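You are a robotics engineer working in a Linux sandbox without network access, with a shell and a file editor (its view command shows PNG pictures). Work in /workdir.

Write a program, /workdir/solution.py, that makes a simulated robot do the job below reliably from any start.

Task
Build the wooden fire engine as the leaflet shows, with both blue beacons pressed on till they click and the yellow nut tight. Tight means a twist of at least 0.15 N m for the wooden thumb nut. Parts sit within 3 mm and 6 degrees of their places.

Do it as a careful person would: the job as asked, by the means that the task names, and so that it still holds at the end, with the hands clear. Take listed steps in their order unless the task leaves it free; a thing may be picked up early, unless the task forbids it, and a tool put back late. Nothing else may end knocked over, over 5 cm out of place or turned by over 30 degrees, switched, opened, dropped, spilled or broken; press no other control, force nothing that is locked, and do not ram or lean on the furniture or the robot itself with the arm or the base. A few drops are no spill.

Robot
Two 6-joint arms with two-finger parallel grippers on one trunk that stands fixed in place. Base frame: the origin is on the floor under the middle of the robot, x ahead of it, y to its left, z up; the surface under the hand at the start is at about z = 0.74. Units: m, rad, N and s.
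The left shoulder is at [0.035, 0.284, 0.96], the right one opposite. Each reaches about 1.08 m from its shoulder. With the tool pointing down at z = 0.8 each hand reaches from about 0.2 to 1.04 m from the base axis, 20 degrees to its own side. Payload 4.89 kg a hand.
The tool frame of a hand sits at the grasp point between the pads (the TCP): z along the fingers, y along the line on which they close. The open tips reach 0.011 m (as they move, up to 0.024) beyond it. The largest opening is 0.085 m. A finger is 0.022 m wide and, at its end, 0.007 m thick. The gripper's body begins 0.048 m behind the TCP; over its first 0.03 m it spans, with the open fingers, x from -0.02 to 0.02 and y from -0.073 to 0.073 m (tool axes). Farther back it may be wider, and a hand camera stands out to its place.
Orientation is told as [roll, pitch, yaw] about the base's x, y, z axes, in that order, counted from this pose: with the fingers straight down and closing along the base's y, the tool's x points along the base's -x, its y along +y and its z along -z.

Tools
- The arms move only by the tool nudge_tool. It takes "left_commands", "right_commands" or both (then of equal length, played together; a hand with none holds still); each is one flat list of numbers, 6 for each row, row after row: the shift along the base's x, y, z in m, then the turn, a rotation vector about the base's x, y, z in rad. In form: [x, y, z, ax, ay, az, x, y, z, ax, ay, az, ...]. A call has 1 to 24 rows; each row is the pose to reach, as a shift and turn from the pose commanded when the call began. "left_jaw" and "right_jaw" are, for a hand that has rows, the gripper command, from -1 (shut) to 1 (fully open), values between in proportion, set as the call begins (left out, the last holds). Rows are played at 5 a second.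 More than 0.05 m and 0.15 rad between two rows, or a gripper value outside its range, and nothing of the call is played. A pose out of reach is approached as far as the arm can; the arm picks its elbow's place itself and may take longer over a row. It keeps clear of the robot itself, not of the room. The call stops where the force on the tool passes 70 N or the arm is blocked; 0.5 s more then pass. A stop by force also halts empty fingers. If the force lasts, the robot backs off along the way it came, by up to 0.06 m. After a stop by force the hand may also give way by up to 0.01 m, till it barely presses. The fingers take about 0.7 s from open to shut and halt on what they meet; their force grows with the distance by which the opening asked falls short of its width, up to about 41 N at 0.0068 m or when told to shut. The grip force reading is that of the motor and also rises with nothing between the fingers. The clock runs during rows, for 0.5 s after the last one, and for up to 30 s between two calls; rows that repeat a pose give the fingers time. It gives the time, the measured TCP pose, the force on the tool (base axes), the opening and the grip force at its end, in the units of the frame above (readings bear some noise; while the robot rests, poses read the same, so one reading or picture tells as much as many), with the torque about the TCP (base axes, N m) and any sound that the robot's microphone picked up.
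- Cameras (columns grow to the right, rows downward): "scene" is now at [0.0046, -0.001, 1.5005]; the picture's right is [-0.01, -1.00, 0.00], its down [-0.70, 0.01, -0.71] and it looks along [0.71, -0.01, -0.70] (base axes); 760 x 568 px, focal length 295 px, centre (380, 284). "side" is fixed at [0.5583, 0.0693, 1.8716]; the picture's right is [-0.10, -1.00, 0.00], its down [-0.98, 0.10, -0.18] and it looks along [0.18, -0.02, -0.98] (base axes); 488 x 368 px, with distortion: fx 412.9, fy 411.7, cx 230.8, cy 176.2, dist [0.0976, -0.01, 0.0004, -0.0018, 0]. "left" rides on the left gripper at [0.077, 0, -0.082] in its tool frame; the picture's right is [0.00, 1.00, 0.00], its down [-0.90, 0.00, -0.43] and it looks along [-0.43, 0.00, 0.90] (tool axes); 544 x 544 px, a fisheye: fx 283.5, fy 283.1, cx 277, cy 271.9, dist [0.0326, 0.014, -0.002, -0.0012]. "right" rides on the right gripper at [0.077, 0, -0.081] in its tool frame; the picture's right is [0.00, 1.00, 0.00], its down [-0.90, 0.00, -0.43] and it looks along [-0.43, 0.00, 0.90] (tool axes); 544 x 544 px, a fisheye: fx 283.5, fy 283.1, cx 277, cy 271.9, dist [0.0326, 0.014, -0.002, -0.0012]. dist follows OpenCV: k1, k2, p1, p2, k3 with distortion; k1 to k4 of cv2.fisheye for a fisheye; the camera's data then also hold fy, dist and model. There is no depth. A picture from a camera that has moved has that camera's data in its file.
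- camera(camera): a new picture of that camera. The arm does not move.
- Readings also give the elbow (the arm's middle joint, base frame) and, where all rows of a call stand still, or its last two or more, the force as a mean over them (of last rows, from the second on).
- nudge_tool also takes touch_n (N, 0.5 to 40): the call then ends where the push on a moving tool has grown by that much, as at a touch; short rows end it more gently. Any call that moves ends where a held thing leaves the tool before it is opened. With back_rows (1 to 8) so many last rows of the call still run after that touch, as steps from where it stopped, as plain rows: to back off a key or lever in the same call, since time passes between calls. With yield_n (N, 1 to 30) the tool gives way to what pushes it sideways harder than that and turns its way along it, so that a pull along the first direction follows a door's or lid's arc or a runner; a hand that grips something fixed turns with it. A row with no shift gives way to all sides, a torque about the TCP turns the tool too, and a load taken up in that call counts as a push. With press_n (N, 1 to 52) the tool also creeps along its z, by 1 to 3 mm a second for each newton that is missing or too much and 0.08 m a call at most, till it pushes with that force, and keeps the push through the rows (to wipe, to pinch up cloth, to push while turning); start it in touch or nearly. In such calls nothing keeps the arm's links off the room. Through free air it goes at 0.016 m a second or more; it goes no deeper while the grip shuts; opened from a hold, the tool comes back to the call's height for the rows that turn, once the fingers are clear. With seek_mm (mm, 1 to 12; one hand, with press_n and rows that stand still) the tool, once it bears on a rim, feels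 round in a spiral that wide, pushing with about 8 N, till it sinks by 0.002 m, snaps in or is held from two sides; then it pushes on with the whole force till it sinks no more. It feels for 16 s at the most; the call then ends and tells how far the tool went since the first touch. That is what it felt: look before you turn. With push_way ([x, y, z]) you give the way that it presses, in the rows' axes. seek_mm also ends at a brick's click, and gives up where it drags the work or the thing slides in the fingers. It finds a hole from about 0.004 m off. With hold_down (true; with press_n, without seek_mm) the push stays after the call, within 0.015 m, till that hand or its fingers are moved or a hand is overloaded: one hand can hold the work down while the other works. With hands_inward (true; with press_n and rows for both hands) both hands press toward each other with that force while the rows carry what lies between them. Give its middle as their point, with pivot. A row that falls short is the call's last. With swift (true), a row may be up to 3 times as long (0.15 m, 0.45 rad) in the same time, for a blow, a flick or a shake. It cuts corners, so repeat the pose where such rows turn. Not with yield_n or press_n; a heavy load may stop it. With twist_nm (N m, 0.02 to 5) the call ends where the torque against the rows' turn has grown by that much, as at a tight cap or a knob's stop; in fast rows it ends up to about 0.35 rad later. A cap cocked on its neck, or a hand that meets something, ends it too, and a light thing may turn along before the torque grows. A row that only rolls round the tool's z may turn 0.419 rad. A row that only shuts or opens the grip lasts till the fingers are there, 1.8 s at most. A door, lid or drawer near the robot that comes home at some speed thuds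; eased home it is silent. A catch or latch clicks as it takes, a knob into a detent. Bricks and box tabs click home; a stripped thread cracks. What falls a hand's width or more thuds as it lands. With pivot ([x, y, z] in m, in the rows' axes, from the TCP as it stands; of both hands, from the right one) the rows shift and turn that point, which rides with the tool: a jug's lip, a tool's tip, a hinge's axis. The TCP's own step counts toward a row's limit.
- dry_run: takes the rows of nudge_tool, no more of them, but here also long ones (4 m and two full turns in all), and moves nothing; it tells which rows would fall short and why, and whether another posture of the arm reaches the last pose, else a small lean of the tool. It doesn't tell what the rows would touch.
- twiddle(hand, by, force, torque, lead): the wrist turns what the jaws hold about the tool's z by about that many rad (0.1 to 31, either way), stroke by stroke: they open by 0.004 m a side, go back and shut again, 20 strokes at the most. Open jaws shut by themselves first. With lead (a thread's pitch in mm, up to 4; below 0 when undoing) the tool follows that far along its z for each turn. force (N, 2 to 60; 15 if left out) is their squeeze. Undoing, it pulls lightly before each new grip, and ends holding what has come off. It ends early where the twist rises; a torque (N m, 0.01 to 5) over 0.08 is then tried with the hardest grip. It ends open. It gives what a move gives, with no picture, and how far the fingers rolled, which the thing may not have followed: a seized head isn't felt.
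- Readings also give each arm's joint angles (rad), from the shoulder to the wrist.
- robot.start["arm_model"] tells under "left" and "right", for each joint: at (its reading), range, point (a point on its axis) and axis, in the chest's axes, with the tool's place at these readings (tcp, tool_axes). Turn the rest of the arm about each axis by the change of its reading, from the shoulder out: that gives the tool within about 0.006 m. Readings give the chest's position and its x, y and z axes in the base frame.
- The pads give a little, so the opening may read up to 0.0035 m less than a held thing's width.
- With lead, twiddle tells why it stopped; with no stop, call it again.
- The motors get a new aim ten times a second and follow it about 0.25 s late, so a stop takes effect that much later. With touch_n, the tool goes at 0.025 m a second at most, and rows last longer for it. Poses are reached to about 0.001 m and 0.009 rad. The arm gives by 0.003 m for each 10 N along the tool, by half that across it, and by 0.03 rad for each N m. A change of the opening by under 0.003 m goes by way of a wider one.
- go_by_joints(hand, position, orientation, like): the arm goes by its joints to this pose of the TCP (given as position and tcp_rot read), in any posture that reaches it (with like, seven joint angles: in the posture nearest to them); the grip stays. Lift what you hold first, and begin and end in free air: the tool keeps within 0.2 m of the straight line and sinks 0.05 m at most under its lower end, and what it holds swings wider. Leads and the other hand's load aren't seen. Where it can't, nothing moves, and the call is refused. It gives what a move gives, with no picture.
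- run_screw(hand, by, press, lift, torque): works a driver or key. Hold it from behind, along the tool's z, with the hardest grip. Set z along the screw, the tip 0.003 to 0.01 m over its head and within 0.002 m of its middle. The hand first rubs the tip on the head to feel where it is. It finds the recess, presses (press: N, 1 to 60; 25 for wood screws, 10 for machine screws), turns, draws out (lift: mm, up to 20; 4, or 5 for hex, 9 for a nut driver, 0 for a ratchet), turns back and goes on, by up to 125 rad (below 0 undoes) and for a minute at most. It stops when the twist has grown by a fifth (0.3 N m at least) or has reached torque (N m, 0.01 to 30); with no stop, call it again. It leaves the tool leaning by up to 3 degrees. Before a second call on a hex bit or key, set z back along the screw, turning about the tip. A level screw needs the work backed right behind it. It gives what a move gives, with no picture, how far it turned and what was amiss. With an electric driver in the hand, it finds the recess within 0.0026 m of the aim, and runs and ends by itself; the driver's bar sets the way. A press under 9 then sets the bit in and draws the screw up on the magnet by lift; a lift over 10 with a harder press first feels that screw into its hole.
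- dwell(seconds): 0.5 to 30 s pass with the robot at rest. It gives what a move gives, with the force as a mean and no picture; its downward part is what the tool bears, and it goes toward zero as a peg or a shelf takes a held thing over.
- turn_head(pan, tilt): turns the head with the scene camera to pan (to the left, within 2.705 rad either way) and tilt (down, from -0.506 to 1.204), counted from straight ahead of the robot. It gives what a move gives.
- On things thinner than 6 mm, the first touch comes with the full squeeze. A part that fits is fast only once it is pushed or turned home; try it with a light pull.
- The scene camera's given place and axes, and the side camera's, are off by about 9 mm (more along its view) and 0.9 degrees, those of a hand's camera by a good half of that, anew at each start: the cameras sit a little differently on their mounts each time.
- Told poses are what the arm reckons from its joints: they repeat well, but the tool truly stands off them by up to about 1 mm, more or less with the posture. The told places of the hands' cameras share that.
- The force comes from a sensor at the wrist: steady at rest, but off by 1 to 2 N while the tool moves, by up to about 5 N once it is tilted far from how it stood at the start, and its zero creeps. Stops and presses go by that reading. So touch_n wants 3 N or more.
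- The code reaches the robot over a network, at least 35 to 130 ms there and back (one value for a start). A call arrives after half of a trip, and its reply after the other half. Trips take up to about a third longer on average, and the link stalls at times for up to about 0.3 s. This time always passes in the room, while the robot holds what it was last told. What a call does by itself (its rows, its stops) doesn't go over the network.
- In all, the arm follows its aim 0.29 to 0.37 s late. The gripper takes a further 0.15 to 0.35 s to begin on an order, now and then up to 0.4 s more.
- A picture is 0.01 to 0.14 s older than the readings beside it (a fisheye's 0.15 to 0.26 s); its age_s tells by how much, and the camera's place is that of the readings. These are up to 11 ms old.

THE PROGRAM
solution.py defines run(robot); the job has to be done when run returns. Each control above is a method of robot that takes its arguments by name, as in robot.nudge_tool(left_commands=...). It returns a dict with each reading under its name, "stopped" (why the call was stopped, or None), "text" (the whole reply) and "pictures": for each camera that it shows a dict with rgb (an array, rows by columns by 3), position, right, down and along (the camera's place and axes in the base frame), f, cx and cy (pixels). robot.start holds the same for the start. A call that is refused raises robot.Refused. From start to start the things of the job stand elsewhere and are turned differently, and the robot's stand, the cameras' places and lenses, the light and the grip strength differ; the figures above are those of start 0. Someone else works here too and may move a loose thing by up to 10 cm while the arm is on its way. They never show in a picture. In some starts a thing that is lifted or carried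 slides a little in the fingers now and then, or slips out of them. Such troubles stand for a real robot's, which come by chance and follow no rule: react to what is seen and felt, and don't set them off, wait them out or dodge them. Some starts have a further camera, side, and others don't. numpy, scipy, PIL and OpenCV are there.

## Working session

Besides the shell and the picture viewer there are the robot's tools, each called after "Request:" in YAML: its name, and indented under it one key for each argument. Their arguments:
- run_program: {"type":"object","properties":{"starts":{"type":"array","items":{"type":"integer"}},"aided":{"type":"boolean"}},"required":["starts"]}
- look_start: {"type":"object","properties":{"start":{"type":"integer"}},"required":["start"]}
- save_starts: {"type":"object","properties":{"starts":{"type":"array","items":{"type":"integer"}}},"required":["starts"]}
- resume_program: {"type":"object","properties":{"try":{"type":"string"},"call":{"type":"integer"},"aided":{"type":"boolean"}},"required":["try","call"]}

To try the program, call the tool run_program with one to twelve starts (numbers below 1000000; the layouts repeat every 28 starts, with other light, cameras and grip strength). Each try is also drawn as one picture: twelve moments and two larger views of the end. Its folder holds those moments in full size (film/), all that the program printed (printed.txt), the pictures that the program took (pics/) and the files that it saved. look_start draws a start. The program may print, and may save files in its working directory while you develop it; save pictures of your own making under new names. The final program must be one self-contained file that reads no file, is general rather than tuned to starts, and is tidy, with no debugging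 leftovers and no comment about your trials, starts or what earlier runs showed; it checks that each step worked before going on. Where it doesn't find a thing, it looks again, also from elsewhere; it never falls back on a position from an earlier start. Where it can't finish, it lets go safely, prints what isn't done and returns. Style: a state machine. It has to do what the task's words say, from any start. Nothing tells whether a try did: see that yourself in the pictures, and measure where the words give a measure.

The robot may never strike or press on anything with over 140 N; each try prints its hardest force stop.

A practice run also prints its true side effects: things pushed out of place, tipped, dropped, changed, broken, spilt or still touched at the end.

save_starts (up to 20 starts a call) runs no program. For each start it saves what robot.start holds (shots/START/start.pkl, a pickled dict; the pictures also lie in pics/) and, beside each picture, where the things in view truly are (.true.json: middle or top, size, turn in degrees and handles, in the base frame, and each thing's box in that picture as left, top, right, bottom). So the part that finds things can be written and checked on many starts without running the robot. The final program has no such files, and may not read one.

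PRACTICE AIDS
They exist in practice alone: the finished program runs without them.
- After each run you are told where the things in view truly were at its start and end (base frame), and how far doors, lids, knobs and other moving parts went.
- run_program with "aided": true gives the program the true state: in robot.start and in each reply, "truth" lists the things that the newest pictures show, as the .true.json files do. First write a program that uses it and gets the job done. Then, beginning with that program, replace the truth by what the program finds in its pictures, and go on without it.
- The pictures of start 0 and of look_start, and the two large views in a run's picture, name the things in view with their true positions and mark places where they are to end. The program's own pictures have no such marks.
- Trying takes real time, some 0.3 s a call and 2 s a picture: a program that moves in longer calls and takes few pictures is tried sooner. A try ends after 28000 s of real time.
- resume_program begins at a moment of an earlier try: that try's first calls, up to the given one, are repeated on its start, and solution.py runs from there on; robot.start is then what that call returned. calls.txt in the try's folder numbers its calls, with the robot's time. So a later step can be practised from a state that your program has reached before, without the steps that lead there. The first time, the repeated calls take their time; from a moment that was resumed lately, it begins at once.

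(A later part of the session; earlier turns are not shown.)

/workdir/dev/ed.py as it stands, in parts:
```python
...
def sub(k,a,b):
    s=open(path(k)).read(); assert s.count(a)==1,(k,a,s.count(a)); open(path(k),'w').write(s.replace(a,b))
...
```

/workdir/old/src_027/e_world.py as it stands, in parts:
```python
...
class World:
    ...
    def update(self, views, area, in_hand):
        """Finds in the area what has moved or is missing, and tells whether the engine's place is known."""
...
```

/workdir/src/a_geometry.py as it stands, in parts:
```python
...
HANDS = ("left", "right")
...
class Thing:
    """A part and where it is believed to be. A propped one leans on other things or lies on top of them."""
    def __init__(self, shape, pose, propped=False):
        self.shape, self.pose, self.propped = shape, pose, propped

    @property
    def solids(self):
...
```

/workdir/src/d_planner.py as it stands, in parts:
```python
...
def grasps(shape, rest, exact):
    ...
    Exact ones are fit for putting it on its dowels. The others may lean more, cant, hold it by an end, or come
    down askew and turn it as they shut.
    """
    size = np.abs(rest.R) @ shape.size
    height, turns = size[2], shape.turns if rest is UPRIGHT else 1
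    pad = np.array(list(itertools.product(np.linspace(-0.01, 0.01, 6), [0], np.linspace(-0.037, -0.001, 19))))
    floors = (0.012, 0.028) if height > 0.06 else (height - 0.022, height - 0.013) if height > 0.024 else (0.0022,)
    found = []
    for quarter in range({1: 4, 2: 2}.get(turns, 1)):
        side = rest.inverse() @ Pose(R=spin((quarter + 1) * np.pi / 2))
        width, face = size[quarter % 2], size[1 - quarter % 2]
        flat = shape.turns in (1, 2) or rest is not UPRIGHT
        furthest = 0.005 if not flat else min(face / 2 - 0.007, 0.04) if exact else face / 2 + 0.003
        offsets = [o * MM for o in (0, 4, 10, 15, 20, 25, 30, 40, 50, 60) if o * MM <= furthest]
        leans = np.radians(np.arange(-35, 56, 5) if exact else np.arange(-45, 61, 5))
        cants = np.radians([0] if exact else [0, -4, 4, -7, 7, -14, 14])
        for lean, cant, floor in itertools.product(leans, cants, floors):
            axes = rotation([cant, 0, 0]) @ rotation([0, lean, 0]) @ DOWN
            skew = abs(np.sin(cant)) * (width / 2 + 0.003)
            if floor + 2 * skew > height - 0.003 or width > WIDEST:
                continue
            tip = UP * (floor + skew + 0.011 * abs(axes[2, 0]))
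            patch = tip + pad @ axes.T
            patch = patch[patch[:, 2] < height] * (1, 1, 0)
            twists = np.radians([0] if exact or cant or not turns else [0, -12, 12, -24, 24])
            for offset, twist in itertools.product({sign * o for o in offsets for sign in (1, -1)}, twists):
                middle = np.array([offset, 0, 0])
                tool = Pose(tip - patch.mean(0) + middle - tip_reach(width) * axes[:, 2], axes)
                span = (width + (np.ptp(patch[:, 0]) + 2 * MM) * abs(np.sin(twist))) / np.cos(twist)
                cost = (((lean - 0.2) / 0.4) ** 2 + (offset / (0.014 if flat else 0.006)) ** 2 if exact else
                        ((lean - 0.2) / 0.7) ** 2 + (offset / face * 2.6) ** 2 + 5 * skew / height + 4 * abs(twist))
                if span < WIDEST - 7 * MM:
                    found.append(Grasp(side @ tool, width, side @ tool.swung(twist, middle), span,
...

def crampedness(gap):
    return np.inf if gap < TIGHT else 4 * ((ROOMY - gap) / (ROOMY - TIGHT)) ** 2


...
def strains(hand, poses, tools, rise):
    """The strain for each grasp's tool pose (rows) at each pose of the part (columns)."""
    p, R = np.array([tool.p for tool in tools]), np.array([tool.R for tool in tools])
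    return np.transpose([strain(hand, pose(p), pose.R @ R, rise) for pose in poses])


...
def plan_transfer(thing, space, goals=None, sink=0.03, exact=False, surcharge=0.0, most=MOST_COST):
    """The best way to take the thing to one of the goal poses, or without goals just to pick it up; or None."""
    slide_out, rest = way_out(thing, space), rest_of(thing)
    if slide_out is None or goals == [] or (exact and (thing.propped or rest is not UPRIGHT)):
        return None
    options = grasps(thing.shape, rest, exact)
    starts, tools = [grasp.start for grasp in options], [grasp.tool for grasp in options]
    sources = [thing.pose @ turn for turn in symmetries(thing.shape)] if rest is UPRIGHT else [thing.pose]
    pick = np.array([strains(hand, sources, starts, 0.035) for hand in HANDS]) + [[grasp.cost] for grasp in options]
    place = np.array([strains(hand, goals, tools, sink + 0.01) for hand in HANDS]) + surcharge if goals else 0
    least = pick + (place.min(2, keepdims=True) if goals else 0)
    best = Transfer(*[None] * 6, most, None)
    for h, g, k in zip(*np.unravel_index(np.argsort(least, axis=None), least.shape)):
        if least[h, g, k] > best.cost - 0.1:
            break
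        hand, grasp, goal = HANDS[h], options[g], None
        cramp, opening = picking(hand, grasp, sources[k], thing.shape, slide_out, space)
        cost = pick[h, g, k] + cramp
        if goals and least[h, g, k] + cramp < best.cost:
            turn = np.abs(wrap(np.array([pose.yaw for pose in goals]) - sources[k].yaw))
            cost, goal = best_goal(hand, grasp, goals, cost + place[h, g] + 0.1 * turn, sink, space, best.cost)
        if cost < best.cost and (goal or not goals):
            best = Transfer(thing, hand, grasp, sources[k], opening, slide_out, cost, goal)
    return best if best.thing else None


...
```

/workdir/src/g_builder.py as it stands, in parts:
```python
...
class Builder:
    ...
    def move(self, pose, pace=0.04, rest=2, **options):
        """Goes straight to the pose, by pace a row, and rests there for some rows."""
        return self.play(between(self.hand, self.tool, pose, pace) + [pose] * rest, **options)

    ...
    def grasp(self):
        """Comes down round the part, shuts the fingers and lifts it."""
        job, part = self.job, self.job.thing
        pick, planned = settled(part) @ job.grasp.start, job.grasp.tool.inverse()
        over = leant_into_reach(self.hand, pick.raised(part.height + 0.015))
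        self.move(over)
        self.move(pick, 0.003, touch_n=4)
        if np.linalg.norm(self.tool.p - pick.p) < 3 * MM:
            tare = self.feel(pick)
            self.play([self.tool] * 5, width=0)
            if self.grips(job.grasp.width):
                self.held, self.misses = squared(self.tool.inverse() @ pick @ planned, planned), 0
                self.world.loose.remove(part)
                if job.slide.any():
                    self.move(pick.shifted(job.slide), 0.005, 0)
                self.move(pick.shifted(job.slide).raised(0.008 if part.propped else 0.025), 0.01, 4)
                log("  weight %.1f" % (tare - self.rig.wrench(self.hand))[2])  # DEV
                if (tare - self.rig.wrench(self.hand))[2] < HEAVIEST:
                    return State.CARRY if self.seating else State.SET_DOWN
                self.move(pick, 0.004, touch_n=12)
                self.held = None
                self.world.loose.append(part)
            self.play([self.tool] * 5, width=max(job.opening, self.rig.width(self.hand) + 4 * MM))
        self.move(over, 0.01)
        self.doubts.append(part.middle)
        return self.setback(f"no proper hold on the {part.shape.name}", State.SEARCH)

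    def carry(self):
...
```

```bash
cd /workdir && ./lg 033_start231 1 | grep -v '^#' | cut -c1-250 | head -30; ./lg 033_start231 12 | grep -E '^JOB|SETBACK|w 0.03|w 0.02' | cut -c1-170 | tail -22; ls runs/033_start231/at | sort -n | tr '\n' ' '
```

```text
== SURVEY step 1
chassis [0.86 0.81 0.85 0.82 0.85 0.84 0.87 0.85 0.84 0.87]
missing ['turntable ring'] [('engine after 0 steps' array([865.06 25.84 740.06]) -90 0) ('leaflet' array([995.06 -25.  740. ]) 0 0) ('carton' array([1189.06 498.  740. ]) 178 0) ('beacon' array([1034.92 483.1  740.15]) 0 0) ('water tank' array([676. 
== SEARCH step 1
 track water tank [0.91 0.86] [-0.16 -0.3 0.36 0.21 0.02 1.33]
 track ladder [0.9 0.85] [-0.43 -0.62 -0.38 0. 0.18 -0.42]
 track cab block [0.92 0.87] [0.3 -1.04 0.08 0.01 0.1 -2.52]
 track deck board [0.89 0.84] [-0.25 0.97 -0.54 0. 0.05 -0.11]
 track beacon [0.82 0.77] [-0.01 -0.76 0.15 0.01 0.01 0. ]
 track cab roof [0.84 0.79] [0.3 -0.4 0.11 0.16 0. 1.99]
 track hose reel [0.84 0.79] [-0.22 0.94 -0.16 -0.06 -0.04 0. ]
 track firefighter [0.73 0.68] [-0.39 0.77 -0.44 0.18 0.01 -0. ]
 track ladder rest [0.81 0.76] [0.31 -0.47 -0.17 -0.04 -0.04 0.48]
 track locker [0.81 0.76] [-0.09 0.99 -0.15 0.16 0.14 3.16]
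 track firefighter [0.81 0.76] [0.02 -0.48 -0.42 0.07 0.15 0. ]
 track cab wall [0.8 0.75] [-0. -0.62 0.1 0.16 0.11 -0.99]
 track nut [0.83 0.78] [0.16 0.07 0.32 0.04 0.03 -0.48]
 track engine after 0 steps [0.83 0.78] [-0.22 -0.22 -0.23 -0.35 0.18 0.68]
missing [] [('engine after 0 steps' array([864.84 25.63 739.83]) -90 0) ('leaflet' array([995.06 -25.  740. ]) 0 0) ('carton' array([1189.06 498.  740. ]) 178 0) ('beacon' array([1034.92 483.1  740.15]) 0 0) ('water tank' array([675.84 37.26 739.99])
== CHOOSE step 1
JOB cab block left seat cost 0.5 lean/cant [15. -0.] tool [-2.41 0. 35.16] twist 0 open 0.072 slide [0. 0. 0.] goal [0.86 0.14 0.78]
== APPROACH step 1
 track cab block [0.91 0.86] [-0.16 0.84 0.04 0.05 0.03 3.51]
== GRASP step 1
== RECOVER step 1
SETBACK the cab block slipped out of the fingers
== SEARCH step 1
 track beacon [0.88 0.83] [0.34 -0.28 -0.04 0. -0. -0. ]
 track cab roof [0.85 0.8 ] [-0.07 -0.46 -0.12 -0.07 0.02 -1.64]
 track ladder rest [0.76 0.72] [0.29 -0.18 -0.23 -0.02 -0.04 0. ]
#798 2058.7 l rows7 [0.7627 0.0402 0.7921] [0.0 0.349 1.649] M [-1.15 -0.16 -0.8] w 0.0381 30.7 
#799 2062.1 l rows13 [0.9157 0.0861 0.932] [0.0 0.352 1.569] M [-1.32 0.05 0.38] w 0.0381 30.9 
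#801 2067.9 l rows8 {'touch_n': 6} [0.8648 0.026 0.8915] [0.0 0.352 1.569] M [-0.85 -0.57 0.12] w 0.0381 30.7 
#803 2069.6 l rows3 [0.8649 0.0261 0.8893] [0.0 0.346 1.562] M [-0.74 -0.22 0.17] w 0.0381 30.5 
#804 2071.3 l rows5 [0.8649 0.026 0.8893] [0.0 0.346 1.562] M [-0.55 -0.3 0.15] w 0.0381 30.5 
#805 2073.1 l rows5 [0.8649 0.0259 0.8885] [0.0 0.346 1.564] M [-0.39 -0.54 0.27] w 0.0381 31.0 
#806 2074.8 l rows5 [0.8646 0.0259 0.8872] [0.0 0.346 1.564] M [-0.92 -0.18 -0.26] w 0.0381 30.7 
#807 2076.5 l rows5 [0.8647 0.0262 0.8863] [0.0 0.346 1.564] M [-0.59 0.26 -0.03] w 0.0381 30.4 
#808 2078.3 l rows5 [0.8649 0.0262 0.8853] [0.0 0.346 1.564] M [-0.7 0.07 0.58] w 0.0381 30.9 
#809 2080.0 l rows5 [0.8649 0.026 0.8842] [0.0 0.346 1.564] M [-1.12 -0.11 0.25] w 0.0381 30.6 
#810 2081.7 l rows5 [0.865 0.0261 0.883] [0.0 0.346 1.564] M [-0.64 0.03 0.58] w 0.0381 30.7 
#811 2083.1 l rows3 {'touch_n': 4} [0.8648 0.0258 0.8772] [0.0 0.346 1.564] F [-0.7 -0.3 0.3] w 0.0381 30.5 
#812 2084.8 l rows5 [0.8648 0.0258 0.8773] [0.0 0.346 1.564] M [-0.91 -0.38 0.05] w 0.0381 30.6 
#813 2086.6 l rows5 [0.8648 0.0259 0.8762] [0.0 0.346 1.564] M [-1.25 -0.39 0.34] w 0.0381 31.0 
#814 2088.3 l rows5 [0.8649 0.0261 0.8749] [0.0 0.346 1.564] M [-1.08 -0.21 0.91] w 0.0381 30.4 
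#815 2090.0 l rows5 [0.8649 0.0261 0.874] [0.0 0.346 1.564] M [-1.01 0.01 0.66] w 0.0381 31.1 
#816 2091.8 l rows5 [0.8649 0.0261 0.8728] [0.0 0.346 1.564] M [-0.94 -0.47 0.22] w 0.0381 30.6 
#817 2093.3 l rows4 {'touch_n': 4} [0.8648 0.026 0.8661] [0.0 0.346 1.564] F [-1.0 -0.7 0.4] w 0.0381 31.1 
#818 2095.0 l rows5 [0.8649 0.026 0.8662] [0.0 0.346 1.564] M [-0.76 -0.58 0.27] w 0.0381 30.5 
#819 2096.8 l rows5 [0.865 0.0262 0.865] [0.0 0.346 1.564] M [-0.61 -0.36 0.28] w 0.0381 30.6 
#820 2098.5 l rows5 [0.865 0.0261 0.8638] [0.0 0.346 1.564] M [-0.93 -0.31 0.2] w 0.0381 30.7 
#821 2100.2 l rows5 [0.865 0.0262 0.8634] [0.0 0.349 1.562] M [-1.17 -0.54 1.67] w 0.0381 30.9 
0.pkl 45.pkl 75.pkl 79.pkl 84.pkl 85.pkl 94.pkl 96.pkl 101.pkl 102.pkl 106.pkl 119.pkl 122.pkl 123.pkl 125.pkl 131.pkl 132.pkl 136.pkl 147.pkl 150.pkl 151.pkl 153.pkl 158.pkl 159.pkl 163.pkl 176.pkl 179.pkl 180.pkl 183.pkl 188.pkl 189.pkl 193.pkl 205.pkl 208.pkl 209.pkl 211.pkl 216.pkl 217.pkl 222.pkl 234.pkl 237.pkl 238.pkl 243.pkl 248.pkl 250.pkl 251.pkl 257.pkl 260.pkl 265.pkl 272.pkl 276.pkl 281.pkl 282.pkl 288.pkl 299.pkl 302.pkl 303.pkl 306.pkl 311.pkl 312.pkl 317.pkl 336.pkl 339.pkl 340.pkl 343.pkl 348.pkl 349.pkl 353.pkl 373.pkl 376.pkl 377.pkl 379.pkl 384.pkl 385.pkl 386.pkl 394.pkl 399.pkl 404.pkl 405.pkl 409.pkl 429.pkl 432.pkl 433.pkl 436.pkl 445.pkl 448.pkl 454.pkl 463.pkl 466.pkl 472.pkl 481.pkl 484.pkl 490.pkl 499.pkl 502.pkl 508.pkl 517.pkl 520.pkl 526.pkl 535.pkl 538.pkl 544.pkl 553.pkl 556.pkl 562.pkl 571.pkl 576.pkl 582.pkl 590.pkl 592.pkl 597.pkl 598.pkl 604.pkl 616.pkl 619.pkl 620.pkl 622.pkl 627.pkl 628.pkl 633.pkl 646.pkl 649.pkl 650.pkl 653.pkl 662.pkl 665.pkl 671.pkl 680.pkl 685.pkl 691.pkl 699.pkl 704.pkl 710.pkl 718.pkl 723.pkl 729.pkl 737.pkl 742.pkl 748.pkl 756.pkl 761.pkl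 767.pkl 775.pkl 780.pkl 785.pkl 790.pkl 793.pkl 798.pkl 799.pkl 803.pkl 821.pkl 824.pkl 825.pkl 829.pkl 834.pkl 835.pkl 839.pkl 850.pkl 853.pkl 854.pkl 870.pkl 871.pkl 886.pkl 887.pkl 902.pkl 903.pkl 918.pkl 919.pkl 934.pkl 935.pkl 950.pkl 951.pkl 966.pkl 967.pkl 1000.pkl 1001.pkl 1004.pkl 1009.pkl 1010.pkl 1016.pkl 1029.pkl 1032.pkl 1033.pkl 1036.pkl 1042.pkl 1043.pkl 1047.pkl 1059.pkl 1062.pkl 1063.pkl 1079.pkl 
```

```bash
cd /workdir && cp -r src old/src_0510 && cd dev && cat ed.py && python - <<'E'
from ed import *
sub('a','''        self.shape, self.pose, self.propped = shape, pose, propped
''','''        self.shape, self.pose, self.propped = shape, pose, propped
        self.failed = []  # the grasps that haven't got hold of it
''')
sub('d','''    for quarter in range({1: 4, 2: 2}.get(turns, 1)):''','''    for quarter in range({1: 4, 2: 2, 6: 1 if exact else 2}.get(turns, 1)):''')
sub('d','''exact or cant or not turns else''','''exact or cant or not flat else''')
sub('d','''def crampedness(gap):''','''def misgiving(thing, grasp):
    """A cost for a grasp that is much like those that have failed on the thing."""
    return sum(2.0 for failed in thing.failed if np.abs(grasp.start.R - failed.start.R).max() < 0.25
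               and np.linalg.norm(grasp.start.p - failed.start.p) < 0.015)


def crampedness(gap):''')
sub('d','''    pick = np.array([strains(hand, sources, starts, 0.035) for hand in HANDS]) + [[grasp.cost] for grasp in options]
''','''    pick = np.array([strains(hand, sources, starts, 0.035) for hand in HANDS])
    pick += [[grasp.cost + misgiving(thing, grasp)] for grasp in options]
''')
E
cd .. && cat dev/harness.py | head -120; cat dev/stop.py
```

```text
import glob
def path(k): return glob.glob('/workdir/src/%s_*.py'%k)[0] if len(k)==1 else '/workdir/'+k
def sub(k,a,b):
    s=open(path(k)).read(); assert s.count(a)==1,(k,a,s.count(a)); open(path(k),'w').write(s.replace(a,b))
def span(k,a,b,new):
    """replace from the start of a up to (not including) b"""
    s=open(path(k)).read(); assert s.count(a)==1,(k,a,s.count(a)); i=s.index(a); j=s.index(b,i+1) if b else len(s); open(path(k),'w').write(s[:i]+new+s[j:])


# ---- development harness
import pickle, time, os, sys
np.set_printoptions(precision=2, suppress=True, linewidth=200)
SHAPES = {s.name: s for s in (*(st.shape for st in STEPS), CHASSIS, LEAFLET, CARTON)}
SPY = None
Thing.propped = False
Grasp.__new__.__defaults__ = (None, None)


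class Spy:
    """Counts and logs the calls."""
    def __init__(self, robot, n=0):
        self.r, self.n, self.start, self.Refused, self.truth = robot, n, robot.start, robot.Refused, robot.start.get('truth')
        self.f = open('log.txt', 'w'); self.pics = 0
        global SPY; SPY = self
    def __getattr__(self, name):
        def call(**kw):
            r = getattr(self.r, name)(**kw); self.n += 1
            if r.get('truth'): self.truth = r['truth']
            if name == 'camera':
                self.pics += 1; log('#%d camera %s' % (self.n, kw['camera'])); return r
            hs = [h for h in HANDS if h + '_commands' in kw or kw.get('hand') == h] or HANDS
            extra = {k: v for k, v in r.items() if not k.startswith(('left', 'right', 'chest', 'head', 'stopped')) and k not in ('text', 'clock', 'truth', 'pictures', 'stopped')}
            for h in hs:
                log('#%d %.1f %s rows%d' % (self.n, r['clock'], h[0], len(kw.get(h + '_commands', [])) // 6), {k: (round(v, 3) if isinstance(v, float) else v) for k, v in kw.items() if 'commands' not in k} or '',
                    r[h + '_position'], r[h + '_tcp_rot'], 'M' if h + '_mean force' in r else 'F', r.get(h + '_mean force', r[h + '_contact_force']), 'T', r[h + '_ft_torque'], 'w', r[h + '_width'], r[h + '_gripper_force'], (r['stopped'] or '')[:75], extra or '')
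            return r
        return call


def log(*a):
    if SPY: print(*a, file=SPY.f, flush=True)
    elif os.environ.get('V'): print(*a)


class Pk(pickle.Pickler):
    def persistent_id(self, o):
        if isinstance(o, Shape): return ('s', o.name)
        if isinstance(o, Spy): return ('r', '')
        if isinstance(o, State): return ('e', o.name)
        if isinstance(o, type) and globals().get(o.__name__) is o and o.__module__ == Pose.__module__: return ('c', o.__name__)


class Up(pickle.Unpickler):
    def persistent_load(self, k):
        if k[0] == 'e': return State[k[1]]
        return (SHAPES.get(k[1]) or engine_shape(int(k[1].split()[2]))) if k[0] == 's' else globals().get('SPY') if k[0] == 'r' else globals()[k[1]]


def dump(o, f):
    with open(f, 'wb') as g: Pk(g).dump(o)


def undump(f):
    return Up(open(f, 'rb')).load()


def keep(view, tag, thing, others):
    import copy
    v = copy.copy(view); v.rgb = cv2.imencode('.png', view.rgb)[1]
    os.makedirs('views', exist_ok=True)
    dump((v, thing, others), 'views/%03d_%s_%s.pkl' % (SPY.n, tag, thing.shape.name.split()[-1]))



TRUE = {'fire engine chassis':CHASSIS,'cab block':CAB,'cab wall':WALL,'cab roof':ROOF,'firefighter figure':FIGURE,'water tank block':TANK,'locker block':LOCKER,'deck board':DECK,'ladder rest':REST,'turntable ring':RING,'toy ladder':LADDER,'hose reel':REEL,'blue beacon':BEACON,'wooden thumb nut':NUT}
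BRIEF = []


def trace_state(b, state):
    log('==', state.name, 'step', b.world.built + 1, 'cpu %.0f' % time.process_time())
    os.makedirs('at', exist_ok=True)
    b.resume, st = state, b.rig.state
    b.rig.state = {k: v for k, v in st.items() if k != 'pictures'}
    dump(b, 'at/%d.pkl' % SPY.n); b.rig.state = st


def report_survey(b):
    log('missing', [s.name for s in b.world.missing(b.load)], [(t.shape.name, t.pose.p * 1000, round(np.degrees(t.pose.yaw)), round(np.degrees(t.pose.tilt))) for t in b.world.things()])
    BRIEF.extend('propped:%s/%d' % (t.shape.name, np.degrees(t.pose.tilt)) for t in b.world.loose if t.propped)
    if len(b.world.fixtures) < 2: BRIEF.append('fixtures%s' % [t.shape.name for t in b.world.fixtures])
    if b.world.missing(b.load): BRIEF.append('missing%s' % [s.name for s in b.world.missing(b.load)])


def report_job(b):
    j = b.job
    log('JOB', j.thing.shape.name, j.hand, 'seat' if b.seating else 'spot', 'cost %.1f' % j.cost, 'lean/cant', np.degrees(np.arcsin((j.source @ j.grasp.tool).R[2, :2])), 'tool', j.grasp.tool.p * 1000, 'twist %.0f' % np.degrees(np.linalg.norm(j.grasp.tool.step_to(j.grasp.start)[3:])), 'open %.3f' % j.opening, 'slide', j.slide * 1000, 'goal', j.goal.p)
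    if not b.seating: BRIEF.append('>' + j.thing.shape.name.split()[-1])


def report_hand(b, before):
    if not SPY.truth: return
    t = Thing(b.load.shape, b.tool @ b.held)
    c = [x for x in SPY.truth if TRUE.get(x['name']) is t.shape and np.linalg.norm(x['centre'] - t.middle) < .03]
    for x in c[:1]:
        e = (x['centre'] - t.middle) * 1000; e0 = (x['centre'] - Thing(t.shape, b.tool @ before).middle) * 1000
        log('  truly', e0.round(1), '->', e.round(1), 'tilt', x['tilt'], '%.1f' % np.degrees(t.pose.tilt))
        if max(np.abs(e0).max(), np.abs(e).max()) > 2 or x['tilt'] > 1: BRIEF.append('slid%s%s/%d' % (e0.round().astype(int), e.round().astype(int), x['tilt']))


def report_lower(b):
    BRIEF.append('%d:%.0f' % (b.world.built + 1, b.height() * 1000))


def report_check(b, views):
    w = b.world; t = Thing(b.step.shape, w.engine.pose @ b.step.seat)
    keep(views[0], 'built', t, w.things())
    if SPY.truth: log([(x['name'], x['centre'], x['yaw'], x['tilt'], x['foot_top_z']) for x in SPY.truth if np.linalg.norm(x['centre'] - t.middle) < .012 or 'chassis' in x['name']])


def verdict(T):
    cab, deck = [[np.array(x['centre']) for x in T if x['name'] == n] for n in ('cab block', 'hose reel')]
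    ch = [x for x in T if 'chassis' in x['name']][0]
    P = Pose([*ch['centre'][:2], TABLE], spin(np.radians(ch['yaw']))) @ Pose([.0035, 0, 0]); worst = []
    for st in STEPS:
        m = Thing(st.shape, P @ st.seat).middle
        c = min([(np.linalg.norm(x['centre'] - m) * 1000, x['tilt'], abs(np.degrees(wrap(np.radians(x['yaw'] - ch['yaw']), 2 * np.pi / st.shape.turns))) if st.shape.turns in (1, 2) else 0) for x in T if TRUE.get(x['name']) is st.shape], default=(-1, 0, 0))
        worst.append(c)


# ---- practice only: ends once the resumed step is done
_choose = Builder.choose
def choose(self):
    if self.world.built > FIRST[0]: return None
    return _choose(self)
Builder.choose = choose
FIRST = []
_resumed = resumed
def resumed(*a):
    b = _resumed(*a); FIRST.append(b.world.built); return b
```

```bash
cd /workdir/dev && python - <<'E'
from ed import *
sub('g','''        self.move(over, 0.01)
        self.doubts.append(part.middle)
''','''        self.move(over, 0.01)
        part.failed.append(job.grasp)
        self.doubts.append(part.middle)
''')
sub('dev/harness.py','''Thing.propped = False
''','''Thing.propped = False
Thing.__setstate__ = lambda s, d: s.__dict__.update({'failed': [], **d})
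''')
E
cd .. && sed -n 120,200p dev/harness.py && ./mk 033_start231 433 dev/stop.py
```

```text
        c = min([(np.linalg.norm(x['centre'] - m) * 1000, x['tilt'], abs(np.degrees(wrap(np.radians(x['yaw'] - ch['yaw']), 2 * np.pi / st.shape.turns))) if st.shape.turns in (1, 2) else 0) for x in T if TRUE.get(x['name']) is st.shape], default=(-1, 0, 0))
        worst.append(c)
    BRIEF.append('VERDICT mm,tilt,yaw %s unseen %d' % (np.max(worst, 0).round(1), sum(c[0] < 0 for c in worst)))


def resumed(robot, run, n):
    Spy(robot, n); b = undump('/workdir/runs/%s/at/%d.pkl' % (run, n)); b.rig.state = robot.start
    for k, v in dict(turned=0.0, tight=False).items(): b.world.__dict__.setdefault(k, b.__dict__.get(k, v))
    b.rig.__dict__.setdefault('clicks', len(b.world.beacons()))
    return b


def run(robot):
    b = resumed(robot, *RESUME) if RESUME else Builder(Spy(robot))
    try:
        b.run()
        if SPY.truth: verdict(SPY.camera(camera='scene')['truth'])
    finally: print(' '.join(BRIEF), 'cpu %.0f' % time.process_time())


RESUME = None
```

Request:
resume_program:
  try: "033_start231"
  call: 433

```text
start 231: the program ran to its end; ended at 1081 s after 40 calls; force stops 0; side effects: none; picture: runs/034_start231/film.png
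truly, at the start (base frame, m): fire engine chassis middle [0.865, 0.03, 0.808], turned -90.0 degrees; cab block middle [0.674, 0.341, 0.753], turned -125.0 degrees; cab wall middle [0.691, 0.196, 0.759], turned 92.0 degrees; cab roof middle [0.857, 0.454, 0.745], turned -59.0 degrees; firefighter figure middle [0.934, 0.182, 0.77], turned 45.0 degrees; firefighter figure middle [0.76, -0.095, 0.77], turned 37.0 degrees; water tank block middle [0.676, 0.038, 0.758], turned 65.0 degrees; locker block middle [0.866, -0.177, 0.758], turned 95.0 degrees; deck board middle [0.72, -0.297, 0.745], turned 123.0 degrees; ladder rest middle [0.834, 0.33, 0.747], turned 99.0 degrees; turntable ring middle [0.689, -0.056, 0.747], turned -8.0 degrees; toy ladder middle [0.764, 0.032, 0.746], turned -85.0 degrees; hose reel middle [0.837, -0.287, 0.753], turned 117.0 degrees; blue beacon middle [0.763, 0.168, 0.75], turned -167.0 degrees; blue beacon middle [1.034, 0.483, 0.75], turned 28.0 degrees; wooden thumb nut middle [0.94, 0.045, 0.748], turned 1.0 degrees
truly, at the end (base frame, m): fire engine chassis middle [0.865, 0.028, 0.808], turned -90.0 degrees; cab block middle [0.865, 0.135, 0.789], turned -90.0 degrees; cab wall middle [0.865, 0.115, 0.821], turned 90.0 degrees; cab roof middle [0.865, 0.127, 0.845], turned -90.0 degrees; firefighter figure middle [0.934, 0.182, 0.77], turned 45.0 degrees; firefighter figure middle [0.865, 0.152, 0.806], turned 38.0 degrees; water tank block middle [0.865, 0.052, 0.794], turned 91.0 degrees; locker block middle [0.865, -0.015, 0.794], turned 90.0 degrees; deck board middle [0.866, 0.018, 0.817], turned 90.0 degrees; ladder rest middle [0.866, 0.07, 0.829], turned 90.0 degrees; turntable ring middle [0.689, -0.056, 0.747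], turned -8.0 degrees; toy ladder middle [0.764, 0.032, 0.746], turned -85.0 degrees; hose reel middle [0.837, -0.287, 0.753], turned 117.0 degrees; blue beacon middle [0.881, 0.115, 0.862], turned -166.0 degrees; blue beacon middle [0.849, 0.116, 0.862], turned -43.0 degrees; wooden thumb nut middle [0.94, 0.045, 0.748], turned 1.0 degrees
step 10: the nut isn't where it was
10:-0 cpu 6
```

```bash
cd /workdir/dev && python - <<'E'
from ed import *
sub('d','''            twists = np.radians([0] if exact or cant or not flat else [0, -12, 12, -24, 24])
''','''            twists = [0] if exact or cant or not turns else np.arange(-2, 3) * np.radians(12 if flat else 6)
''')
E
cd .. && ./mk 033_start231 433
```

```text
(no output)
```

Request:
resume_program:
  try: "033_start231"
  call: 433

```text
start 231: the program ran to its end; ended at 1869 s after 374 calls; force stops 0; side effects: none; picture: runs/035_start231/film.png
truly, at the start (base frame, m): fire engine chassis middle [0.865, 0.03, 0.808], turned -90.0 degrees; cab block middle [0.674, 0.341, 0.753], turned -125.0 degrees; cab wall middle [0.691, 0.196, 0.759], turned 92.0 degrees; cab roof middle [0.857, 0.454, 0.745], turned -59.0 degrees; firefighter figure middle [0.934, 0.182, 0.77], turned 45.0 degrees; firefighter figure middle [0.76, -0.095, 0.77], turned 37.0 degrees; water tank block middle [0.676, 0.038, 0.758], turned 65.0 degrees; locker block middle [0.866, -0.177, 0.758], turned 95.0 degrees; deck board middle [0.72, -0.297, 0.745], turned 123.0 degrees; ladder rest middle [0.834, 0.33, 0.747], turned 99.0 degrees; turntable ring middle [0.689, -0.056, 0.747], turned -8.0 degrees; toy ladder middle [0.764, 0.032, 0.746], turned -85.0 degrees; hose reel middle [0.837, -0.287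, 0.753], turned 117.0 degrees; blue beacon middle [0.763, 0.168, 0.75], turned -167.0 degrees; blue beacon middle [1.034, 0.483, 0.75], turned 28.0 degrees; wooden thumb nut middle [0.94, 0.045, 0.748], turned 1.0 degrees
truly, at the end (base frame, m): fire engine chassis middle [0.866, 0.026, 0.808], turned -90.0 degrees; cab block middle [0.866, 0.134, 0.789], turned -89.0 degrees; cab wall middle [0.866, 0.113, 0.821], turned 90.0 degrees; cab roof middle [0.866, 0.125, 0.845], turned -90.0 degrees; firefighter figure middle [0.867, -0.109, 0.792], turned 45.0 degrees; water tank block middle [0.866, 0.051, 0.794], turned 91.0 degrees; locker block middle [0.867, -0.017, 0.794], turned 90.0 degrees; deck board middle [0.867, 0.016, 0.817], turned 90.0 degrees; ladder rest middle [0.867, 0.068, 0.829], turned 90.0 degrees; turntable ring middle [0.867, -0.035, 0.829], turned -7.0 degrees; toy ladder middle [0.867, 0.016, 0.842], turned -90.0 degrees; hose reel middle [0.867, -0.073, 0.789], turned 113.0 degrees; blue beacon middle [0.882, 0.114, 0.862], turned -166.0 degrees; blue beacon middle [0.85, 0.114, 0.862], turned -42.0 degrees; wooden thumb nut middle [0.867, -0.035, 0.856], turned 6.0 degrees
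truly, parts that move: fire engine rear wheels turns from 0 (shut) to 360 (open) degrees: 3.2 at the start, 2 to 12.1 on the way, 9.2 at the end; fire engine front wheels turns from 0 (shut) to 360 (open) degrees: 3.2 at the start, 3.2 to 8.2 on the way, 8.2 at the end
step 10: the nut isn't where it was
The fire engine is built.
10:0 11:-0 >nut 12:0 13:6 T-0.02 T0.01 T0.01 T-0.01 T-0.02 T-0.03 T-0.01 T0.38 14:-0 15:0 cpu 32
```

View /workdir/runs/035_start231/film.png

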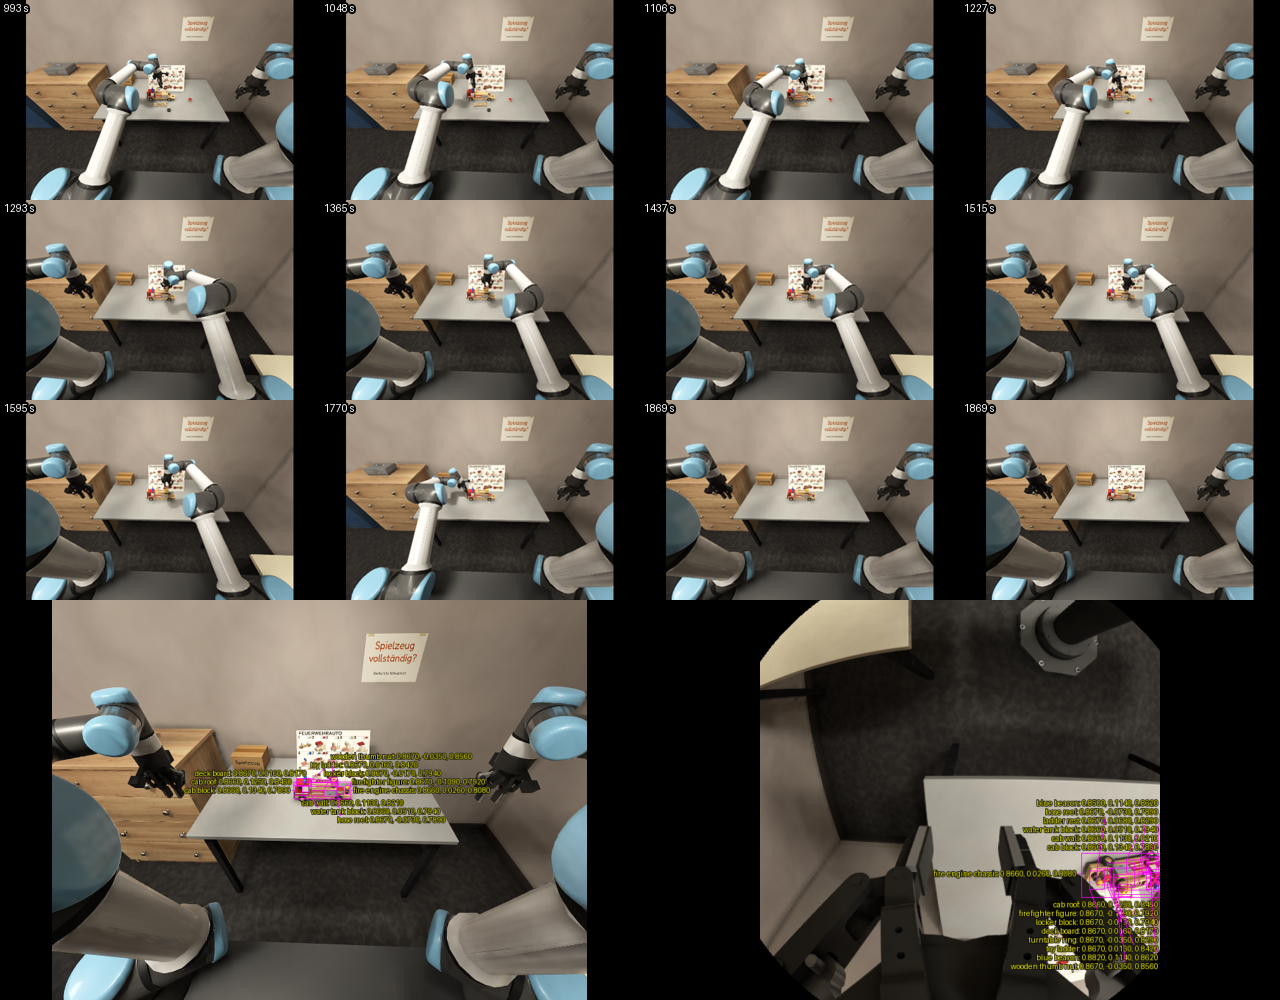

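```bash
cd /workdir && cat src/b_vision.py
```

```text
# --------------------------------------------------------------------------------------------------- vision

Trace = namedtuple("Trace", "points pixels normals gain features")


class View:
    """A picture of a hand camera. mounts holds, for each hand, the camera's pose in the tool frame."""

    def __init__(self, picture, hand, tool, width, mounts):
        self.hand, self.tool, self.mounts = hand, tool, mounts
        self.focal = np.array([picture["f"], picture["fy"]])
        self.centre = np.array([picture["cx"], picture["cy"]])
        self.dist = picture["dist"]
        self.rgb = np.ascontiguousarray(picture["rgb"])
        solids = gripper_solids(width)
        self.fingers = solids.some(solids.centre[:, 2] > -0.1).at(tool)
        self.slack = Pose()

    @property
    def camera(self):
        return self.tool @ self.mounts[self.hand] @ self.slack

    def project(self, points):
        camera = self.camera
        q = (points - camera.p) @ camera.R
        r = np.hypot(q[..., 0], q[..., 1]) + 1e-12
        angle = np.minimum(np.arctan2(r, q[..., 2]), 1.5)
        a2, k = angle * angle, self.dist
        scale = angle * (1 + a2 * (k[0] + a2 * (k[1] + a2 * (k[2] + a2 * k[3])))) / r
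        return q[..., :2] * scale[..., None] * self.focal + self.centre

    def covers(self, pixels, border=6):
        rows, columns = self.rgb.shape[:2]
        u, v = pixels[..., 0], pixels[..., 1]
        in_lens = np.linalg.norm((pixels - self.centre) / self.focal, axis=-1) < 1.08
        return in_lens & (u > border) & (v > border) & (u < columns - border) & (v < rows - border)

    def blockers(self, things, margin=1.5 * MM):
        return Solids.join([self.fingers, solids_of(things)]).grown(margin)

    def trace(self, thing, blockers):
        """The thing's visible edge points; gain tells the pixels along the normal for each metre of shift."""
        eye = self.camera.p
        points, tangents, features = thing.shape.outline(thing.pose.inverse()(eye))
        points, tangents = thing.pose(points), tangents @ thing.pose.R.T
        keep = self.covers(self.project(points)) & (np.abs((unit(eye - points) * tangents).sum(1)) < 0.97)
        keep[keep] = ~blockers.hide(points[keep], eye)
        points, tangents, features = points[keep], tangents[keep], features[keep]
        pixels, flow = self.flow(points)
        along = unit(np.einsum("nk,nkp->np", tangents, flow))
        normals = np.c_[-along[:, 1], along[:, 0]]
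        return Trace(points, pixels, normals, np.einsum("nkp,np->nk", flow, normals), features)

    def flow(self, points):
        """The points' pixels, and how these move with the points."""
        pixels = self.project(points)
        return pixels, (self.project(points[:, None] + 1e-5 * np.eye(3)) - pixels[:, None]) / 1e-5

    def edge_peaks(self, trace, reach):
        """The picture's edges along each normal of a trace: their offsets (pixels) and their merits (0 to 1)."""
        steps = np.arange(-reach - 1, reach + 1.01, 0.5)
        tangents = np.c_[trace.normals[:, 1], -trace.normals[:, 0]]
        line = trace.pixels[:, None] + steps[:, None] * trace.normals[:, None]
        left, middle, right = (sample(smoothed(self), line + s * tangents[:, None], cv2.INTER_CUBIC)
                               for s in (-1.2, 0, 1.2))
        mean = (left + middle + right) / 3
        slope = np.linalg.norm(mean[:, 2:] - mean[:, :-2], axis=2)
        before, here, after = slope[:, :-2], slope[:, 1:-1], slope[:, 2:]
        sideways = np.linalg.norm(right - left, axis=2)[:, 2:-2] / 2.4
        floor = 3.0 + 0.025 * mean[:, 2:-2].mean(2)
        merit = here ** 2 / (here ** 2 + 4 * sideways ** 2 + floor ** 2)
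        merit *= (here > before) & (here >= after) & (merit > 0.15)
        merit *= np.sqrt(here / (cv2.dilate(here, np.ones((1, 13), np.uint8)) + 1e-6))
        offset = steps[2:-2] + np.clip(0.25 * (after - before) / np.maximum(2 * here - before - after, 1e-6), -0.3, 0.3)
        best = np.argsort(-merit, axis=1)[:, :4]
        return np.take_along_axis(offset, best, 1), np.take_along_axis(merit, best, 1)


def sample(image, pixels, how=cv2.INTER_LINEAR):
    """The image's values at pixels given as (row, column, 2)."""
    return cv2.remap(image, np.ascontiguousarray(pixels, np.float32), None, how, borderMode=cv2.BORDER_REPLICATE)


@functools.lru_cache(maxsize=4)
def smoothed(view):
    return cv2.GaussianBlur(view.rgb.astype(np.float32), (0, 0), 0.7)


def edge_field(image, blur):
    """Two channels that tell the way (as a doubled angle) and the clearness of the edge at each pixel."""
    gx, gy = (cv2.Sobel(image, cv2.CV_32F, k, 1 - k, scale=0.125) for k in (1, 0))
    total = np.ones((1, 3), np.float32)
    xx, yy, xy = (cv2.GaussianBlur(cv2.transform(m, total), (0, 0), 0.7) for m in (gx * gx, gy * gy, gx * gy))
    energy = xx + yy
    norm = np.maximum(energy, cv2.GaussianBlur(energy, (0, 0), 1.5)) + (2.0 + 0.007 * cv2.transform(image, total)) ** 2
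    return cv2.GaussianBlur(cv2.merge([(xx - yy) / norm, 2 * xy / norm]), (0, 0), blur)


@functools.lru_cache(maxsize=4)
def view_edges(view):
    return edge_field(smoothed(view), 1.0)


def doubled(normals):
    return np.c_[normals[:, 0] ** 2 - normals[:, 1] ** 2, 2 * normals[:, 0] * normals[:, 1]]


def slide(views, thing, others, span, step, turns=np.radians([-4, -2, 0, 2, 4])):
    """The score and the pose of the thing's best fit on a grid of level shifts and turns."""
    grid = np.arange(-round(span / step), round(span / step) + 1) * step
    shifts = np.array(list(itertools.product(grid, grid, [0])))
    sources = [(view, view.blockers(others), view_edges(view)) for view in views]
    best = (-1.0, thing.pose)
    for turn in turns:
        trial = Thing(thing.shape, thing.pose.swung(turn, thing.middle))
        score, count = np.zeros(len(shifts)), 20
        for view, blocker, edges in sources:
            trace = view.trace(trial, blocker)
            if len(trace.points):
                some = slice(None, None, 1 + len(trace.points) // 150)
                field = sample(edges, view.project(trace.points[some] + shifts[:, None]))
                score += (field * doubled(trace.normals[some])).sum((1, 2))
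                count += field.shape[1]
        if score.max() / count > best[0]:
            best = (score.max() / count, trial.pose.shifted(shifts[score.argmax()]))
    return best


def crowding(trace):
    """A low weight for the edge points that have another edge so close by that the two blur into one."""
    weight = np.ones(len(trace.points))
    i, j = cKDTree(trace.pixels).query_pairs(5.0, output_type="ndarray").T
    gap = np.abs(((trace.pixels[i] - trace.pixels[j]) * trace.normals[i]).sum(1))
    close = ((trace.features[i] != trace.features[j]) & (gap > 0.4) & (gap < 3.0)
             & (np.abs((trace.normals[i] * trace.normals[j]).sum(1)) > 0.9))
    weight[i[close]] = weight[j[close]] = 0.15
    return weight


def lever(trace, origin):
    """How the edge points move along their normals when their body shifts, or turns about the origin."""
    return np.c_[trace.gain, np.cross(trace.points - origin, trace.gain)]


def match(offsets, merits, expected, blur):
    """For each edge point, where its edge lies in the picture and how sure that is."""
    weights = merits * np.exp(-0.5 * ((offsets - expected[:, None]) / blur) ** 2)
    total = weights.sum(1)
    return (weights * offsets).sum(1) / (total + 1e-9), total / (total + 0.25)


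def stiffness(shift_mm, turn_deg, axes=np.eye(3)):
    """A prior on a pose, from its spreads along and about the given axes."""
    both = np.kron(np.eye(2), axes)
    spread = np.r_[np.ones(3) * shift_mm * MM, np.radians(np.ones(3) * turn_deg)]
    return both @ np.diag(spread ** -2.0) @ both.T


ON_TABLE = stiffness((20, 20, 0.2), (0.04, 0.04, 5))
ANYHOW = stiffness(4, 6)


def fit(views, thing, others, prior=ON_TABLE, reaches=(4, 2.5), anchor=None):
    """Moves the thing so that its edges fall on those in the pictures."""
    anchor = anchor or thing.pose
    blockers = [view.blockers(others) for view in views]
    for reach in reaches:
        rows = []
        for view, blocker in zip(views, blockers):
            trace = view.trace(thing, blocker)
            if len(trace.points) > 3:
                rows.append((lever(trace, thing.pose.p), *view.edge_peaks(trace, reach), crowding(trace)))
        if not rows:
            return
        J, offsets, merits, trust = (np.concatenate(column) for column in zip(*rows))
        step, pull = np.zeros(6), prior @ thing.pose.step_to(anchor)
        for blur in np.geomspace(reach / 2, 0.6, 6):
            target, weight = match(offsets, merits, J @ step, blur)
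            weighted = J.T * weight * trust
            step = np.linalg.solve(weighted @ J + prior, weighted @ target + pull)
        thing.pose = thing.pose.nudged(step)


def adjust(views, things, reaches):
    """Fits the things, the cameras' mounts and the arm's small error at each picture all together."""
    mounts = views[0].mounts
    keys = [*HANDS, *views, *things]
    slots = {key: np.arange(6) + 6 * k for k, key in enumerate(keys)}
    told, anchors = dict(mounts), [thing.pose for thing in things]
    for reach in reaches:
        priors = [(stiffness(6, 1), (told[hand].inverse() @ mounts[hand]).step_to(Pose())) for hand in HANDS]
        priors += [(stiffness(0.25, 0.04), view.slack.step_to(Pose())) for view in views]
        priors += [(ON_TABLE, thing.pose.step_to(anchor)) for thing, anchor in zip(things, anchors)]
        rows = []
        for view, thing in itertools.product(views, things):
            if np.linalg.norm(thing.pose.p - view.camera.p) > 0.5:
                continue
            trace = view.trace(thing, view.blockers([t for t in things if t is not thing], 2.5 * MM))
            if len(trace.points) > 10:
                seen = -lever(trace, view.camera.p) @ np.kron(np.eye(2), view.camera.R)
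                rows.append((np.r_[slots[view.hand], slots[view], slots[thing]],
                             np.c_[seen, seen, lever(trace, thing.pose.p)], *view.edge_peaks(trace, reach),
                             crowding(trace)))
        step = np.zeros(6 * len(keys))
        for blur in np.geomspace(reach / 2, 0.6, 5):
            A = block_diag(*(prior for prior, _ in priors))
            b = np.concatenate([prior @ way for prior, way in priors])
            for slot, J, offsets, merits, trust in rows:
                target, weight = match(offsets, merits, J @ step[slot], blur)
                weighted = J.T * weight * trust
                A[np.ix_(slot, slot)] += weighted @ J
                b[slot] += weighted @ target
            step = np.linalg.solve(A, b)
        for hand in HANDS:
            mounts[hand] = mounts[hand] @ Pose().nudged(step[slots[hand]])
        for view in views:
            view.slack = view.slack @ Pose().nudged(step[slots[view]])
        for thing in things:
            thing.pose = thing.pose.nudged(step[slots[thing]])


def calibrate(views, chassis):
    """Finds the cameras' mounts from where each picture shows the roughly known chassis."""
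    mounts = views[0].mounts
    rows = []
    for view in views:
        if len(view.trace(chassis, view.blockers([])).points) < 200:
            continue
        score, pose = slide([view], chassis, [], 0.024, 0.002)
        seen = Thing(CHASSIS, pose)
        fit([view], seen, [], stiffness(6, (0.7, 0.7, 3)), (6, 4, 2.5))
        trace = view.trace(seen, view.blockers([]))
        if score > 0.2 and len(trace.points) > 100:
            J = np.zeros((len(trace.points), 18))
            k = 6 * HANDS.index(view.hand)
            J[:, k:k + 6] = -lever(trace, view.camera.p) @ np.kron(np.eye(2), view.camera.R)
            J[:, 12:] = lever(trace, seen.pose.p)
            rows.append((J, J[:, 12:] @ chassis.pose.step_to(seen.pose)))
    weights, step = np.ones(len(rows)), np.zeros(18)
    for _ in range(12 if rows else 0):
        A = block_diag(stiffness(3, 0.3), stiffness(3, 0.3), 30 * ON_TABLE)
        step = np.linalg.solve(A + sum(w * J.T @ J for w, (J, _) in zip(weights, rows)),
                               sum(w * J.T @ d for w, (J, d) in zip(weights, rows)))
        weights = np.array([1 / (1 + np.mean((J @ step - d) ** 2)) for J, d in rows])
    for k, hand in enumerate(HANDS):
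        mounts[hand] = mounts[hand] @ Pose().nudged(step[6 * k:6 * k + 6])
    chassis.pose = chassis.pose.nudged(step[12:] * (1, 1, 0, 0, 0, 1))
    adjust(views, [chassis], (4, 2.5))
```

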